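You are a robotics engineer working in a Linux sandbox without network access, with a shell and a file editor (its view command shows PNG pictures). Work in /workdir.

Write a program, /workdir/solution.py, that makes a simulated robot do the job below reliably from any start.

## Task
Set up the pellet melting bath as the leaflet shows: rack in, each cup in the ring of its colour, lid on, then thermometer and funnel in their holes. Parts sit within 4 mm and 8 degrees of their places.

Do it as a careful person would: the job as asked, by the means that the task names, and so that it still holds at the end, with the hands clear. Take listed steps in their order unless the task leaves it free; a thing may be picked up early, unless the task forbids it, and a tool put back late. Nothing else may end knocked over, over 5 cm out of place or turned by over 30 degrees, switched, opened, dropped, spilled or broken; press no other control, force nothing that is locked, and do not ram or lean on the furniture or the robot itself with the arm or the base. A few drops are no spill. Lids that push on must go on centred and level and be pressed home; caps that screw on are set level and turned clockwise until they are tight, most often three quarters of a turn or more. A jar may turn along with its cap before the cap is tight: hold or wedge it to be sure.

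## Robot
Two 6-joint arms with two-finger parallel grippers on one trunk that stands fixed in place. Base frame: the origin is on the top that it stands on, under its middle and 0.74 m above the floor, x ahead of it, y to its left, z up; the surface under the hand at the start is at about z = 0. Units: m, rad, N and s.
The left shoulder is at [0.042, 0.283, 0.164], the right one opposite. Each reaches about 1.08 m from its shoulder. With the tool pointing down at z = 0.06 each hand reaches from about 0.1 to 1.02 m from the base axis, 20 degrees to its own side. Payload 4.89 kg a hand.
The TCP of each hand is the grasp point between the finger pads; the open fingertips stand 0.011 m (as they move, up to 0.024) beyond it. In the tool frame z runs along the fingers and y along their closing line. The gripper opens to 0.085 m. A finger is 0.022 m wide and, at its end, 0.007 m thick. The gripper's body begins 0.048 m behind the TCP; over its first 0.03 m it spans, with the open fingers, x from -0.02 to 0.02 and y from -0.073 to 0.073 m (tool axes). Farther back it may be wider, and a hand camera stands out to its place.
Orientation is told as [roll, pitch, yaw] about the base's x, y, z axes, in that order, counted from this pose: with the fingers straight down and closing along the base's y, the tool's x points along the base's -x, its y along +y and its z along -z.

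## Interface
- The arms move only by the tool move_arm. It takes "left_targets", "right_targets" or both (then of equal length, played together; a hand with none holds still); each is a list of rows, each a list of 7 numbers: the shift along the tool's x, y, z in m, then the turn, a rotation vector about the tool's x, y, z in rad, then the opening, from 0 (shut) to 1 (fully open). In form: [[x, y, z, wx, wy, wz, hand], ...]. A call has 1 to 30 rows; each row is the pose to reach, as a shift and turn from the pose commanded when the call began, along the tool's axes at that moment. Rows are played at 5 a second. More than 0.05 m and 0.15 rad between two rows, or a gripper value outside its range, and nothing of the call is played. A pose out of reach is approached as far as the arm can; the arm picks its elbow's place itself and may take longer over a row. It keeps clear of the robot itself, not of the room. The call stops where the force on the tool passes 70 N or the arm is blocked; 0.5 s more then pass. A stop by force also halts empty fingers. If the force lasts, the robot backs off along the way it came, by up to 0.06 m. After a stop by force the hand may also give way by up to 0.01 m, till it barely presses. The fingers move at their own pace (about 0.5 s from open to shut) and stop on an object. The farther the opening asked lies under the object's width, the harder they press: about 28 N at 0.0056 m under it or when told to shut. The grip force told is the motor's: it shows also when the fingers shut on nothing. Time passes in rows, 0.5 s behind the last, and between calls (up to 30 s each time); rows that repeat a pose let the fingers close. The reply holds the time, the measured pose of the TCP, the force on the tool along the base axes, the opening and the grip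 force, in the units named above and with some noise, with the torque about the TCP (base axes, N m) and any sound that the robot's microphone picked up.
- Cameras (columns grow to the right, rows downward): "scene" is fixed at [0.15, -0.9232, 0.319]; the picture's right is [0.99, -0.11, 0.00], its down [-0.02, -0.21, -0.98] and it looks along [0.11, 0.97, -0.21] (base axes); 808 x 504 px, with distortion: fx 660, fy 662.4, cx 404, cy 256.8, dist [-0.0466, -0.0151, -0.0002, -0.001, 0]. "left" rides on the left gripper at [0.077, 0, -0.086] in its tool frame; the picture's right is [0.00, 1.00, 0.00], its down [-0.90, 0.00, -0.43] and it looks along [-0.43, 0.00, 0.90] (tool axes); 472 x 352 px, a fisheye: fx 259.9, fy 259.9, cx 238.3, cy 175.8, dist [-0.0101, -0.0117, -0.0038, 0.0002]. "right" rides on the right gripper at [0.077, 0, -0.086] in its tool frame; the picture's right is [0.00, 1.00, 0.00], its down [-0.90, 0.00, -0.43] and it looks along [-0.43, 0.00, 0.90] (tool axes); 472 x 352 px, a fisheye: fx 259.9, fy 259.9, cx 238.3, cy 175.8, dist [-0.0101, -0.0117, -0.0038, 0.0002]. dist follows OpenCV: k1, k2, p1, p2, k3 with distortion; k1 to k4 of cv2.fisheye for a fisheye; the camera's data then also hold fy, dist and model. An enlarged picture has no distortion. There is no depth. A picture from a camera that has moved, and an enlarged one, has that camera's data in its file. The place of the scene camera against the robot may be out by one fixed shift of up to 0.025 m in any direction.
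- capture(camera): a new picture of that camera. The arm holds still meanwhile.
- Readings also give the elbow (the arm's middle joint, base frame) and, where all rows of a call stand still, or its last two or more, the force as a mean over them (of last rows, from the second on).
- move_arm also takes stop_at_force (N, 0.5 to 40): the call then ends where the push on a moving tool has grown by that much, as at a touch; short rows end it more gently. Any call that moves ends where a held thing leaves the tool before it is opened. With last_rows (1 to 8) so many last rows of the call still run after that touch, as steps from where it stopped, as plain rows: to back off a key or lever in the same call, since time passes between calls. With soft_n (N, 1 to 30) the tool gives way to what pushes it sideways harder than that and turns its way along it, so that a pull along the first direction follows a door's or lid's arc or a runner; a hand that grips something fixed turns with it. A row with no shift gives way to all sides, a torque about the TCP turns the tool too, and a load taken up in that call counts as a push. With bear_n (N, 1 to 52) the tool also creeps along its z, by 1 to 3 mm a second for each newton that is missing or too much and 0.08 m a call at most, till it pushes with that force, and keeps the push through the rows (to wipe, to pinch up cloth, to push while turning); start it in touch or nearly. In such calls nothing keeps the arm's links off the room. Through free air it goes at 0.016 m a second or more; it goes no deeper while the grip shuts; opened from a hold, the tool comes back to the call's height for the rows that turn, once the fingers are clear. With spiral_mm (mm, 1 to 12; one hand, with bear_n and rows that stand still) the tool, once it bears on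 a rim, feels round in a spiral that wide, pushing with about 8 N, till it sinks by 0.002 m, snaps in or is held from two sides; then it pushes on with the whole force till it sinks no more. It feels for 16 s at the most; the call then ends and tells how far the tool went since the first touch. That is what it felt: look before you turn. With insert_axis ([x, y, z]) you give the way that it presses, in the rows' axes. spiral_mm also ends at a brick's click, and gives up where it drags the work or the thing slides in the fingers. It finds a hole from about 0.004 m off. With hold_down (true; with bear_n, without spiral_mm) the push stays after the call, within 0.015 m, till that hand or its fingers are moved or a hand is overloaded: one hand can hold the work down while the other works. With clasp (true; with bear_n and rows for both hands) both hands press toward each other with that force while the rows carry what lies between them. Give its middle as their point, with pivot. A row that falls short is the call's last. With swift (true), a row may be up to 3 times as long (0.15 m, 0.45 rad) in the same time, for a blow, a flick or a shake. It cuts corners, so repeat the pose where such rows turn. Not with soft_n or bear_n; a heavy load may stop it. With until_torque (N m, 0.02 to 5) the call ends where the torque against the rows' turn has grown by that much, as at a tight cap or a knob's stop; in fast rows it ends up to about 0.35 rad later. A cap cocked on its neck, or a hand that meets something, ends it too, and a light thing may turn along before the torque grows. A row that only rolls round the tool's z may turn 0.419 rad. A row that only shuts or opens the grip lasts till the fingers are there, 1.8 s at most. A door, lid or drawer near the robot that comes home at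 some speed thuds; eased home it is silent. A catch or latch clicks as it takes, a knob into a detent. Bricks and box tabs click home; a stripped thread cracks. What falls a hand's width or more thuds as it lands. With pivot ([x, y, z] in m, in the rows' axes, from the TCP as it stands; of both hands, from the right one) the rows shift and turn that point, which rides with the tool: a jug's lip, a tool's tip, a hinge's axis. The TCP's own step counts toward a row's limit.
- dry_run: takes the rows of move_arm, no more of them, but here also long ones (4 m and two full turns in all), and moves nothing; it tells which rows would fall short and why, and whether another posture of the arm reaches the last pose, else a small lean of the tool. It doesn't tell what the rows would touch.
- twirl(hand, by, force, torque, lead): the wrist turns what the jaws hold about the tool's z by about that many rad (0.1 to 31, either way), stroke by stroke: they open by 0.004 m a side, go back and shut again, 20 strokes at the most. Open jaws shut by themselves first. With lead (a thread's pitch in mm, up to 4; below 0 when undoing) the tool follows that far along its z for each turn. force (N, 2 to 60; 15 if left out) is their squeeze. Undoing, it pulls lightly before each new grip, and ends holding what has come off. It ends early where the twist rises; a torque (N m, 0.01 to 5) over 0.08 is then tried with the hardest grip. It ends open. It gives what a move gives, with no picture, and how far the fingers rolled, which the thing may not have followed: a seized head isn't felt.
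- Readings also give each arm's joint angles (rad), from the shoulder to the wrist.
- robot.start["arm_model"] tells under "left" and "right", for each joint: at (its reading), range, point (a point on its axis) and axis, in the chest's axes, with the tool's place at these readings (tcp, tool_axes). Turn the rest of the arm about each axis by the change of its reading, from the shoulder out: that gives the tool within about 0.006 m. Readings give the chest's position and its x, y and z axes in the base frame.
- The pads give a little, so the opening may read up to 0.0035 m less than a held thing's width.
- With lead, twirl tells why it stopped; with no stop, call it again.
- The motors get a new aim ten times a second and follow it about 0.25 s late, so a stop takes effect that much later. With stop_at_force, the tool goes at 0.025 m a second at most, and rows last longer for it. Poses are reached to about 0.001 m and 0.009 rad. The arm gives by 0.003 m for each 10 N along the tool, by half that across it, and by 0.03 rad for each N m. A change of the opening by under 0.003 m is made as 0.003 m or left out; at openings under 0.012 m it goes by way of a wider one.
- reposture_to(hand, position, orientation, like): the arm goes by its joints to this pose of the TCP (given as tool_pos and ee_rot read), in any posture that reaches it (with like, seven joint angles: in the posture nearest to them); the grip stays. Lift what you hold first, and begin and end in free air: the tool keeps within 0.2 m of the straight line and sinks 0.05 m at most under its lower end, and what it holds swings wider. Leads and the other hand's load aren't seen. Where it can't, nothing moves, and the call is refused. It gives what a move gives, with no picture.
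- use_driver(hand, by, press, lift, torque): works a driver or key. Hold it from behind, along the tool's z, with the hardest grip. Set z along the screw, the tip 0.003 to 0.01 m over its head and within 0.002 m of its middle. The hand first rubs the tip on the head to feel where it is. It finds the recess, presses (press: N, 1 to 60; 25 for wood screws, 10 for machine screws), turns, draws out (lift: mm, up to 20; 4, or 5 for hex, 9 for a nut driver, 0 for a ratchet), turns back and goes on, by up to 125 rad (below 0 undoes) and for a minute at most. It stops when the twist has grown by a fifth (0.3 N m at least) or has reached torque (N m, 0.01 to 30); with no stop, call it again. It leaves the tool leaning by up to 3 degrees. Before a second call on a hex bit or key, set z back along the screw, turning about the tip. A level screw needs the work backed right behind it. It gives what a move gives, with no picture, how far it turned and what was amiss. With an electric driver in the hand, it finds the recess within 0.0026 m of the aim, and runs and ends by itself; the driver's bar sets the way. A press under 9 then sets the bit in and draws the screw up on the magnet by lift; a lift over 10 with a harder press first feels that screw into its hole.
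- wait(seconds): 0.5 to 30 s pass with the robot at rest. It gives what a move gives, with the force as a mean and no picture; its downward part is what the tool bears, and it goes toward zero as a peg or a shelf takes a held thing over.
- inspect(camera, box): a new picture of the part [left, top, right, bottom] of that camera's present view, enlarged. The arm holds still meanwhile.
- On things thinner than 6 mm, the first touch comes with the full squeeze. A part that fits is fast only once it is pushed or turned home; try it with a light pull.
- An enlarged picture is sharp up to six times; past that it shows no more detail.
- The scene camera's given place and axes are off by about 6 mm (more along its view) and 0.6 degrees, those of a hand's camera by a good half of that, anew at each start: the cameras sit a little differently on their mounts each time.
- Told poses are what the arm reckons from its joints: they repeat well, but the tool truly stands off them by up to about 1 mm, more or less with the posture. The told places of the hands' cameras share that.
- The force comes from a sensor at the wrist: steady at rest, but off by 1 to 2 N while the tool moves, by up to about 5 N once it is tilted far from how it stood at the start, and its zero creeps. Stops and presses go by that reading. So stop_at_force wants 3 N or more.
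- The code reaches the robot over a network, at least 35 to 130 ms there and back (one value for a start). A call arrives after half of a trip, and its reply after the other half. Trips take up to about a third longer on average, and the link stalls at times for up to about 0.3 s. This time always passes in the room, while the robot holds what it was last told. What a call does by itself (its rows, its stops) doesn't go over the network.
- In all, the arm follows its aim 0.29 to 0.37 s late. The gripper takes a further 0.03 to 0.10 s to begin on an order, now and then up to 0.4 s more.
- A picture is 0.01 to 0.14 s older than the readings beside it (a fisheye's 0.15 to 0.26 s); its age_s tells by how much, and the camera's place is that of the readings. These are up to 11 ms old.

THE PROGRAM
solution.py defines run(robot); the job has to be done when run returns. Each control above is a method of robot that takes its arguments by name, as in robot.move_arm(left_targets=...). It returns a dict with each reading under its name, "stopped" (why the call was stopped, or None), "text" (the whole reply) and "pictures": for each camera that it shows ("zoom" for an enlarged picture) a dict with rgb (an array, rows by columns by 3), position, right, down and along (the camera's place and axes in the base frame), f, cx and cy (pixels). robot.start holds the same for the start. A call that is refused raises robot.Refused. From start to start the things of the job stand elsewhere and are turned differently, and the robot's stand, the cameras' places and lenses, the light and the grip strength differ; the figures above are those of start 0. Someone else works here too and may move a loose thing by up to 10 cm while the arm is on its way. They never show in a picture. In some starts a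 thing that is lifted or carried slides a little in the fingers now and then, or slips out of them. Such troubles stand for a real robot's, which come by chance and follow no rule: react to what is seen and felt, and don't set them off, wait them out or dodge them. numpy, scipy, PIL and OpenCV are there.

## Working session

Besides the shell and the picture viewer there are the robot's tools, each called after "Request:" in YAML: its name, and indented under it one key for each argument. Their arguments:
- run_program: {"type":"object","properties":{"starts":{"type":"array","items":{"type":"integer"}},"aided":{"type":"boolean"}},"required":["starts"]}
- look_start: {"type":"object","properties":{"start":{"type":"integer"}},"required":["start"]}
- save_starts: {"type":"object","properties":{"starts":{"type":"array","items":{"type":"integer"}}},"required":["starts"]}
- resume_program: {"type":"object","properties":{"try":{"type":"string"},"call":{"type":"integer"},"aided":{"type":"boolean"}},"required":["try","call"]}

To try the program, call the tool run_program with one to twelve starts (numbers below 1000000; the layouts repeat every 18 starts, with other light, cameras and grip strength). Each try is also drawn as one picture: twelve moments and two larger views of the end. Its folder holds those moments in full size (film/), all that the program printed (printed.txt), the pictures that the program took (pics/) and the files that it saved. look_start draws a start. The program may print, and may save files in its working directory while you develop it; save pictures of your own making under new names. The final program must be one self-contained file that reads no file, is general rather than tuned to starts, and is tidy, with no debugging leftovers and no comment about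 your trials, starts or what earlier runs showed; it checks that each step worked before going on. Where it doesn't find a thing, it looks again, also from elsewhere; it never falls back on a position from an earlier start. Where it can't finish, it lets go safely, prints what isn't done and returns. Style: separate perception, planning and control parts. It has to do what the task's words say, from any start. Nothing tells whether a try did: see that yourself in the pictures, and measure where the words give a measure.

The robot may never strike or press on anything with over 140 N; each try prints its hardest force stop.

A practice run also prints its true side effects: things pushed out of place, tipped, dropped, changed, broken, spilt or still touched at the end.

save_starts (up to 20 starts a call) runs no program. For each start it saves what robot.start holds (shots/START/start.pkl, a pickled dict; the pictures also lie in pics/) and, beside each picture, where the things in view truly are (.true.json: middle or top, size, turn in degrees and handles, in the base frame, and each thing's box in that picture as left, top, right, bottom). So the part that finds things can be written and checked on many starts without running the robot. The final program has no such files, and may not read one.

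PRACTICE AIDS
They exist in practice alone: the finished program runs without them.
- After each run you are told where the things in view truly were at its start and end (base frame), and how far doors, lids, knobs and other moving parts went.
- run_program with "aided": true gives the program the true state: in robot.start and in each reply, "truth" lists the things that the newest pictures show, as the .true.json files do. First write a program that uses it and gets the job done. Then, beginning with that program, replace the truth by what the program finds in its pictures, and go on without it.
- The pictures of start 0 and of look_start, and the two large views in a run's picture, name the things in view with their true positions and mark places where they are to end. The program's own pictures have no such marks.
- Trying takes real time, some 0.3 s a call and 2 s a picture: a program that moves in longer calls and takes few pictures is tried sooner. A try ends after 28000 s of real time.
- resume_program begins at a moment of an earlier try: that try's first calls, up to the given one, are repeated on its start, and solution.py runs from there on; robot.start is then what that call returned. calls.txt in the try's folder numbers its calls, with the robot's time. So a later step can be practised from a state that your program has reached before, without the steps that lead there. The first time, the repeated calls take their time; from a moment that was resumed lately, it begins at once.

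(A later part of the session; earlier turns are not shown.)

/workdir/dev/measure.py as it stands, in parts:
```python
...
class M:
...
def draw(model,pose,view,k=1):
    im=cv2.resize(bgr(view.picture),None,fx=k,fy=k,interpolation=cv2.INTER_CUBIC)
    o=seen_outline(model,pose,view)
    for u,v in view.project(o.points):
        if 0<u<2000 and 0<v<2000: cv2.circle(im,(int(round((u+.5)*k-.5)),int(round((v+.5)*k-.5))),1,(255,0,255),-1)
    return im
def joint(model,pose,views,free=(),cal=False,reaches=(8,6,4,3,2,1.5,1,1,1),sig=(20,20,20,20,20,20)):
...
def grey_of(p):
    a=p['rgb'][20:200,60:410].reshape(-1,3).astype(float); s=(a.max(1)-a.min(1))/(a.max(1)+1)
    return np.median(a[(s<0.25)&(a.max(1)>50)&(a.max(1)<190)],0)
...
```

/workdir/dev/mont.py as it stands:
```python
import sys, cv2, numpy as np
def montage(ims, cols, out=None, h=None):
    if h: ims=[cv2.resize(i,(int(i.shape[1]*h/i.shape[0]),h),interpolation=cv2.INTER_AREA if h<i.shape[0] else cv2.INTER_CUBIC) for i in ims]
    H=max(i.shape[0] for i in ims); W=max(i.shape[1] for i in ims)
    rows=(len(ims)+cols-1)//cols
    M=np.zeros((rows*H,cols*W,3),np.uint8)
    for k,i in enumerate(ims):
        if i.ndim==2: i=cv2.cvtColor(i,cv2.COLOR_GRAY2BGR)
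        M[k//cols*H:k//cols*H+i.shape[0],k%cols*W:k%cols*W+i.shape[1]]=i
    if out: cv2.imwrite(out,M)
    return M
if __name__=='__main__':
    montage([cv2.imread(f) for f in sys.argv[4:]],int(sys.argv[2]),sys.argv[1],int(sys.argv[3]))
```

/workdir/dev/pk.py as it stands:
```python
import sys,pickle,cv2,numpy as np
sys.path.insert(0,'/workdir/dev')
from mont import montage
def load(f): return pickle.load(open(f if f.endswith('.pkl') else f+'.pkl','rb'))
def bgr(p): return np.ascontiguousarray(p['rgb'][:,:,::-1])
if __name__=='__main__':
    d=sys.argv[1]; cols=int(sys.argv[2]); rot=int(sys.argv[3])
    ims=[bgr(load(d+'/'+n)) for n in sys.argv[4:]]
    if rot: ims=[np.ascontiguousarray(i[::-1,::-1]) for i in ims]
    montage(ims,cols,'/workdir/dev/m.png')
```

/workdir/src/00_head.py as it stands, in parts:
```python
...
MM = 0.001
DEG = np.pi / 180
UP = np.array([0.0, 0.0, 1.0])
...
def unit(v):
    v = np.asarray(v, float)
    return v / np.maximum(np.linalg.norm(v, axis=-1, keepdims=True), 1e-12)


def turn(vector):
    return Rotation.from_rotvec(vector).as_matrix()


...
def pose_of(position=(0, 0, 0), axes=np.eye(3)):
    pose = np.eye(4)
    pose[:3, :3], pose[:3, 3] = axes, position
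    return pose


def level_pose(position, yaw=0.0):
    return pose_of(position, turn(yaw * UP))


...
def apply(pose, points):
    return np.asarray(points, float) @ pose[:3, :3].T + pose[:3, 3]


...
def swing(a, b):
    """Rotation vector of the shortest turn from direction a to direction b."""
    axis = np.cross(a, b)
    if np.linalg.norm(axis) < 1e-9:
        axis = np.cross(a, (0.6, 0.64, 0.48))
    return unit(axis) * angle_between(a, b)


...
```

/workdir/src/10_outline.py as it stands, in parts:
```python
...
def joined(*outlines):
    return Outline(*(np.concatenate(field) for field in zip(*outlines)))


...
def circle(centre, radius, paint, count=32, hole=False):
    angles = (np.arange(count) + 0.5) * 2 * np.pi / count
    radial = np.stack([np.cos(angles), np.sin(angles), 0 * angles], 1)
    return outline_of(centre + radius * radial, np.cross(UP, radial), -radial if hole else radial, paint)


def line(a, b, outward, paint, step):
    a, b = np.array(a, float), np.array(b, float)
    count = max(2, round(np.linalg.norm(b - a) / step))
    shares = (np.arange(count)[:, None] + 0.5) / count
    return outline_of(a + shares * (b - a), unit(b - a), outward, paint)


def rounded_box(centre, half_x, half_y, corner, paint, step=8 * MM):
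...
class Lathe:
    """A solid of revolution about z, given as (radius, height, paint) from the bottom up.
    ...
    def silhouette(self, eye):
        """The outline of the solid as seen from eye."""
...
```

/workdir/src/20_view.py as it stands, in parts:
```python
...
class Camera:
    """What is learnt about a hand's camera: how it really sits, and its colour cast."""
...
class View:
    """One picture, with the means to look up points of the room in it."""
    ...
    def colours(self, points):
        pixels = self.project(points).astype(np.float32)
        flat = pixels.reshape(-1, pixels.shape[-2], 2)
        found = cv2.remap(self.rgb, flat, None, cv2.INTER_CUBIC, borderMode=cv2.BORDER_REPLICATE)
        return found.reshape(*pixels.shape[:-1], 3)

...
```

```bash
cd /workdir; cat > dev/meas4.py <<'E'
exec(open('/workdir/dev/measure.py').read().split("if __name__")[0])
D='/workdir/runs/008_start21/'
cams={h:Camera() for h in 'RL'}
for h in 'RL': cams[h].grey=grey_of(load(D+h+'0')); cams[h].mount=pickle.load(open(D+'mount.p','rb'))[h]
V=lambda n:View(load(D+n),cams[n[0]])
def lathe(eye,*prof): return Lathe(*[(r/MM,z/MM,p) for r,z,p in prof]).silhouette(eye)
def th(eye,rs,zn,rn,zd,rd,c,zt):
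    return lathe(eye,(0,0,'plain'),(rs-.6*MM,0,'plain'),(rs,1.2*MM,'plain'),(rs,zn,'orange'),(rn,zn,'orange'),(rn,zd,'orange'),(rd-c,zd,'orange'),(rd,zd+c,'orange'),(rd,zt-c,'orange'),(rd-c,zt,'orange'),(0,zt,None))
views=[V(f'Lth{i}') for i in (0,2,3,4,5)]
m=M(th,rs=2.5,zn=66,rn=8,zd=86,rd=19,c=1.5,zt=97)
best=None
ax=unit([-0.38,-0.87,0.29]); p=pose_of(np.array([.285,.247,.016])-ax*48.5*MM,turn(swing(UP,ax)))
p=joint(m,p,views); p=joint(m,p,views,free=['rs','zn','rn','zd','rd','c'],reaches=(2,2,1.5,1,1,1,1))
print(apply(p,(0,0,48.5*MM)))
ims=[draw(m,p,v) for v in (views[0],views[3])]
def fu(eye,rs,zn,rn,zc,zr,rr,zt):
    return lathe(eye,(0,0,'blue'),(rs-1.5*MM,0,'blue'),(rs,3.5*MM,'blue'),(rs,zn,'blue'),(rn,zn,'blue'),(rn,zc,'blue'),(rr,zr,'blue'),(rr,zt,'blue'),(0,zt,None))
m=M(fu,rs=6,zn=55,rn=11.5,zc=59,zr=82,rr=25,zt=94)
views=[V('Rfunz')]
p=joint(m,level_pose((.35,.1,.155)),views,sig=(20,.5,20,1,1,1)); p=joint(m,p,views,free=['rs','zn','rn','zc','zr'],reaches=(2,2,1.5,1,1,1,1),sig=(20,.5,20,1,1,1))
ims+=[draw(m,p,views[0])]
v=V('Lheldz'); p=joint(m,p,[v]); ims+=[draw(m,p,v)]
def hold(eye,x,y,c,z,hx,r1,r2): return joined(rounded_box((0,0,z),x,y,c,'plain',4*MM),circle((-hx,0,z),r1,'plain'))
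views=[V(f'Lhold{i}') for i in (0,2,3,5)]
m=M(hold,x=62,y=15,c=4,z=70,hx=47.5,r1=4,r2=7)
p=joint(m,level_pose((.238,.1475,.009),-90*DEG),views,sig=(20,.1,.01,.1,.1,.1),free=['x','y','c','z','r1'],reaches=(4,3,2,2,1.5,1,1,1,1))
ims+=[draw(m,p,views[0])]
# gripper seen from the other hand, rectified on the plane y = 0.1 with a 10 mm grid about the TCP
for n in ('Rgrip','Rgrip2'):
    v=V(n); a=np.arange(-.118,.118,.0005); X,Z=np.meshgrid(a,.08-a)
    P=np.stack([.35+X,0*X+(.1-.011 if n=='Rgrip' else .1),.25+Z],-1); im=np.clip(v.colours(P)**.6*200,0,255).astype(np.uint8)[:,:,::-1].copy()
    im[16::20,::4]=(255,0,255); im[::4,16::20]=(255,0,255); cv2.circle(im,(236,396),3,(0,0,255),-1); ims.append(im)
ims.append(bgr(load(D+'Rfing')))
montage(ims,4,'/workdir/dev/m.png')
E
python3 dev/meas4.py
```

```text
 pos [294.73 292.49   1.61] yaw -6.13 tilt 73.18 res 0.299 {}
 pos [295.28 292.01   1.33] yaw -6.24 tilt 72.63 res 0.265 {'rs': 1.35, 'zn': 65.51, 'rn': 8.03, 'zd': 85.64, 'rd': 18.41, 'c': 1.44}
[0.29 0.25 0.02]
 pos [350.26  99.99 156.87] yaw -0.00 tilt 0.44 res 0.118 {}
 pos [350.26 100.08 156.87] yaw -0.00 tilt 0.47 res 0.027 {'rs': 6.12, 'zn': 55.72, 'rn': 11.84, 'zc': 61.16, 'zr': 80.39}
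 pos [350.69  98.35 155.06] yaw -0.00 tilt 0.40 res 0.172 {}
 pos [238.42 147.5    9.  ] yaw -90.11 tilt 0.11 res 0.195 {'x': 66.38, 'y': 16.07, 'c': 5.03, 'z': 70.98, 'r1': 3.27}/workdir/dev/meas4.py:31: RuntimeWarning: invalid value encountered in power
  P=np.stack([.35+X,0*X+(.1-.011 if n=='Rgrip' else .1),.25+Z],-1); im=np.clip(v.colours(P)**.6*200,0,255).astype(np.uint8)[:,:,::-1].copy()
/workdir/dev/meas4.py:31: RuntimeWarning: invalid value encountered in cast
  P=np.stack([.35+X,0*X+(.1-.011 if n=='Rgrip' else .1),.25+Z],-1); im=np.clip(v.colours(P)**.6*200,0,255).astype(np.uint8)[:,:,::-1].copy()
```

View /workdir/dev/m.png

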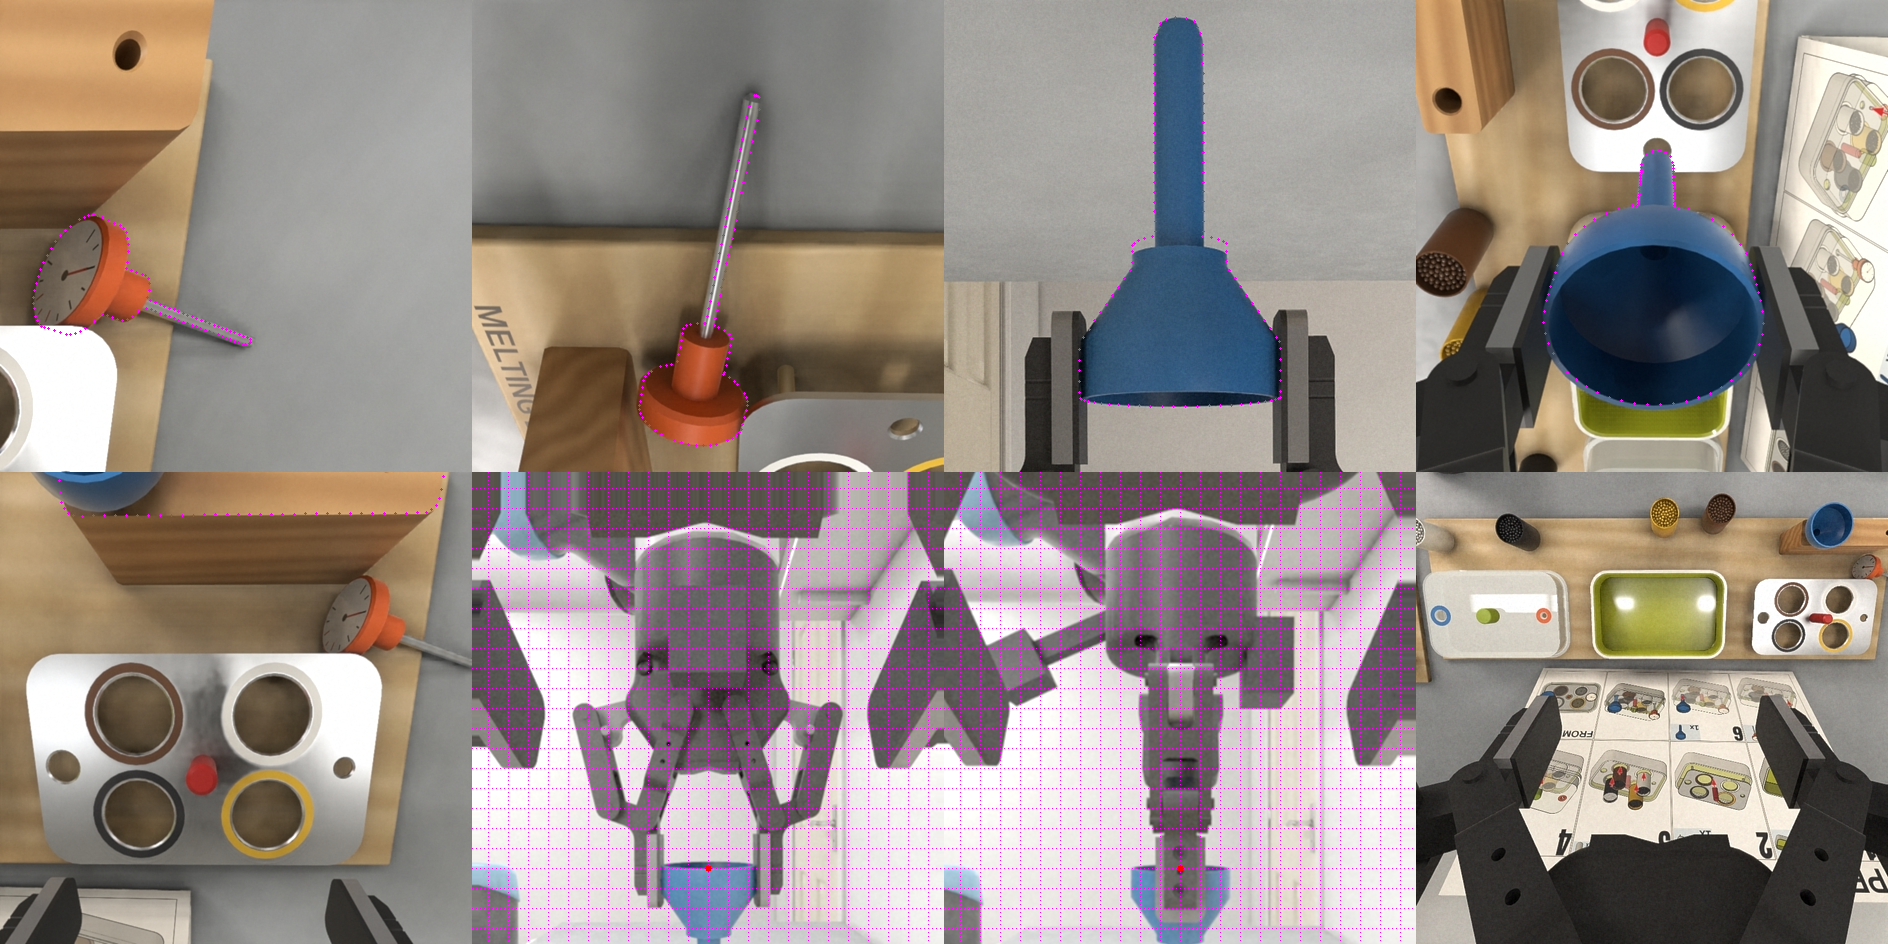

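```bash
cd /workdir; cat > dev/meas5.py <<'E'
exec(open('/workdir/dev/measure.py').read().split("if __name__")[0])
D='/workdir/runs/008_start21/'
cams={h:Camera() for h in 'RL'}
for h in 'RL': cams[h].grey=grey_of(load(D+h+'0')); cams[h].mount=pickle.load(open(D+'mount.p','rb'))[h]
V=lambda n:View(load(D+n),cams[n[0]])
def leaf(eye,x,y0,z0,y1,z1):
    return joined(line((-x,y0,z0),(x,y0,z0),(0,-1,-1),'white',10*MM),line((-x,y1,z1),(x,y1,z1),(0,1,1),'white',10*MM),line((-x,y0,z0),(-x,y1,z1),(-1,0,0),'white',10*MM),line((x,y0,z0),(x,y1,z1),(1,0,0),'white',10*MM))
views=[V(n) for n in('R0','R1','R4','R5','L0','L1')]
m=M(leaf,x=210,y0=-96,z0=1,y1=50,z1=265)
p=joint(m,level_pose((.534,-.091,0),-91*DEG),views,sig=(.1,20,.01,.01,.01,3),free=['y0','y1'],reaches=(25,20,20,15,10,8,6,4,3))
ims=[draw(m,p,v) for v in (views[1],views[2])]
def lid(eye,x,y,c,X,Y,C,z): return joined(rounded_box((0,0,43.5*MM),x,y,c,'white'),rounded_box((0,0,z),X,Y,C,'white'))
views=[V(f'Rlid{i}') for i in (1,3,4,5,6,7)]
m=M(lid,x=98,y=64,c=26,X=103,Y=69,C=31,z=0)
p=joint(m,level_pose((.3465,-.3497,.009),-90*DEG),views,sig=(.1,.1,.01,.01,.01,3),free=['x','y','c'],reaches=(3,2,2,1,1))
ims+=[draw(m,p,v) for v in (views[0],views[4])]
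montage(ims,4,'/workdir/dev/m.png')
E
python3 dev/meas5.py
```

```text
 pos [534.   -91.35   0.  ] yaw -90.82 tilt 0.00 res 0.842 {'y0': -95.55, 'y1': 22.94}
 pos [ 346.56 -349.71    9.  ] yaw -89.87 tilt 0.00 res 0.189 {'x': 97.04, 'y': 63.05, 'c': 25.43}
```

View /workdir/dev/m.png

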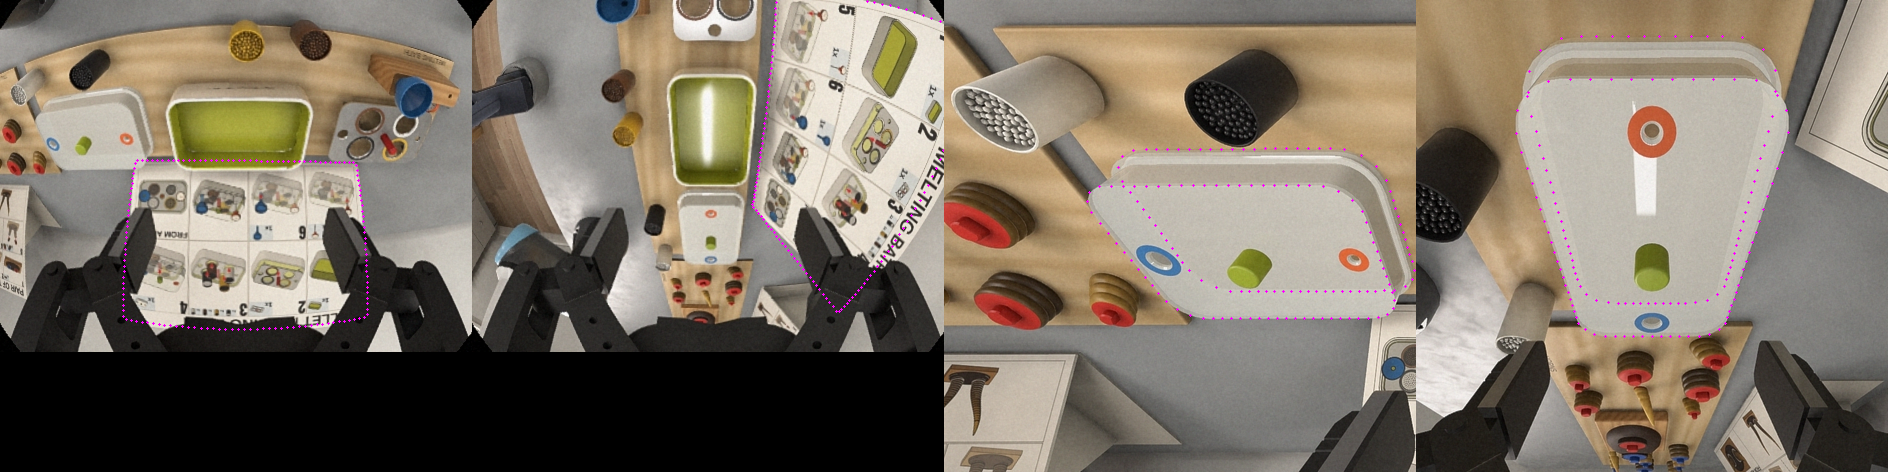

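```bash
cd /workdir; sed -i 's/y1=50,z1=265/y1=float(sys.argv[1]),z1=265/; s/reaches=(25,20,20,15,10,8,6,4,3)/reaches=(15,10,10,8,6,4,3,3,2)/' dev/meas5.py; for y in 55 70 85; do python3 dev/meas5.py $y | head -1; done
python3 - <<'E'
import json
seen=set()
for s in (4,6,14,22):
  for c in ('scene','right'):
    for t in json.load(open(f'/workdir/shots/{s}/pics/000_{c}.true.json'))['things']:
        if ('bath' in t['name'] and 'melting' not in t['name']) or 'cup' in t['name'] or 'dial' in t['name'] or 'funnel' in t['name']: continue
        k=(s,t['name'],tuple(t['centre']))
        if k not in seen: seen.add(k); print(s,t['name'],t['centre'],t['size'],t['foot_top_z'])
E
```

```text
 pos [534. -91.   0.] yaw -90.77 tilt 0.00 res 0.756 {'y0': -95.78, 'y1': 44.68}
 pos [534.  -91.9   0. ] yaw -90.81 tilt 0.00 res 0.419 {'y0': -95.86, 'y1': 55.09}
 pos [534.   -91.91   0.  ] yaw -90.80 tilt 0.00 res 0.418 {'y0': -95.84, 'y1': 55.07}
4 melting bath [0.296, -0.105, 0.033] [0.196, 0.128, 0.048] [0.009, 0.057]
6 melting bath [0.346, -0.055, 0.033] [0.196, 0.128, 0.048] [0.009, 0.057]
14 melting bath [0.346, -0.055, 0.033] [0.196, 0.128, 0.048] [0.009, 0.057]
22 melting bath [0.296, -0.105, 0.033] [0.196, 0.128, 0.048] [0.009, 0.057]
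```

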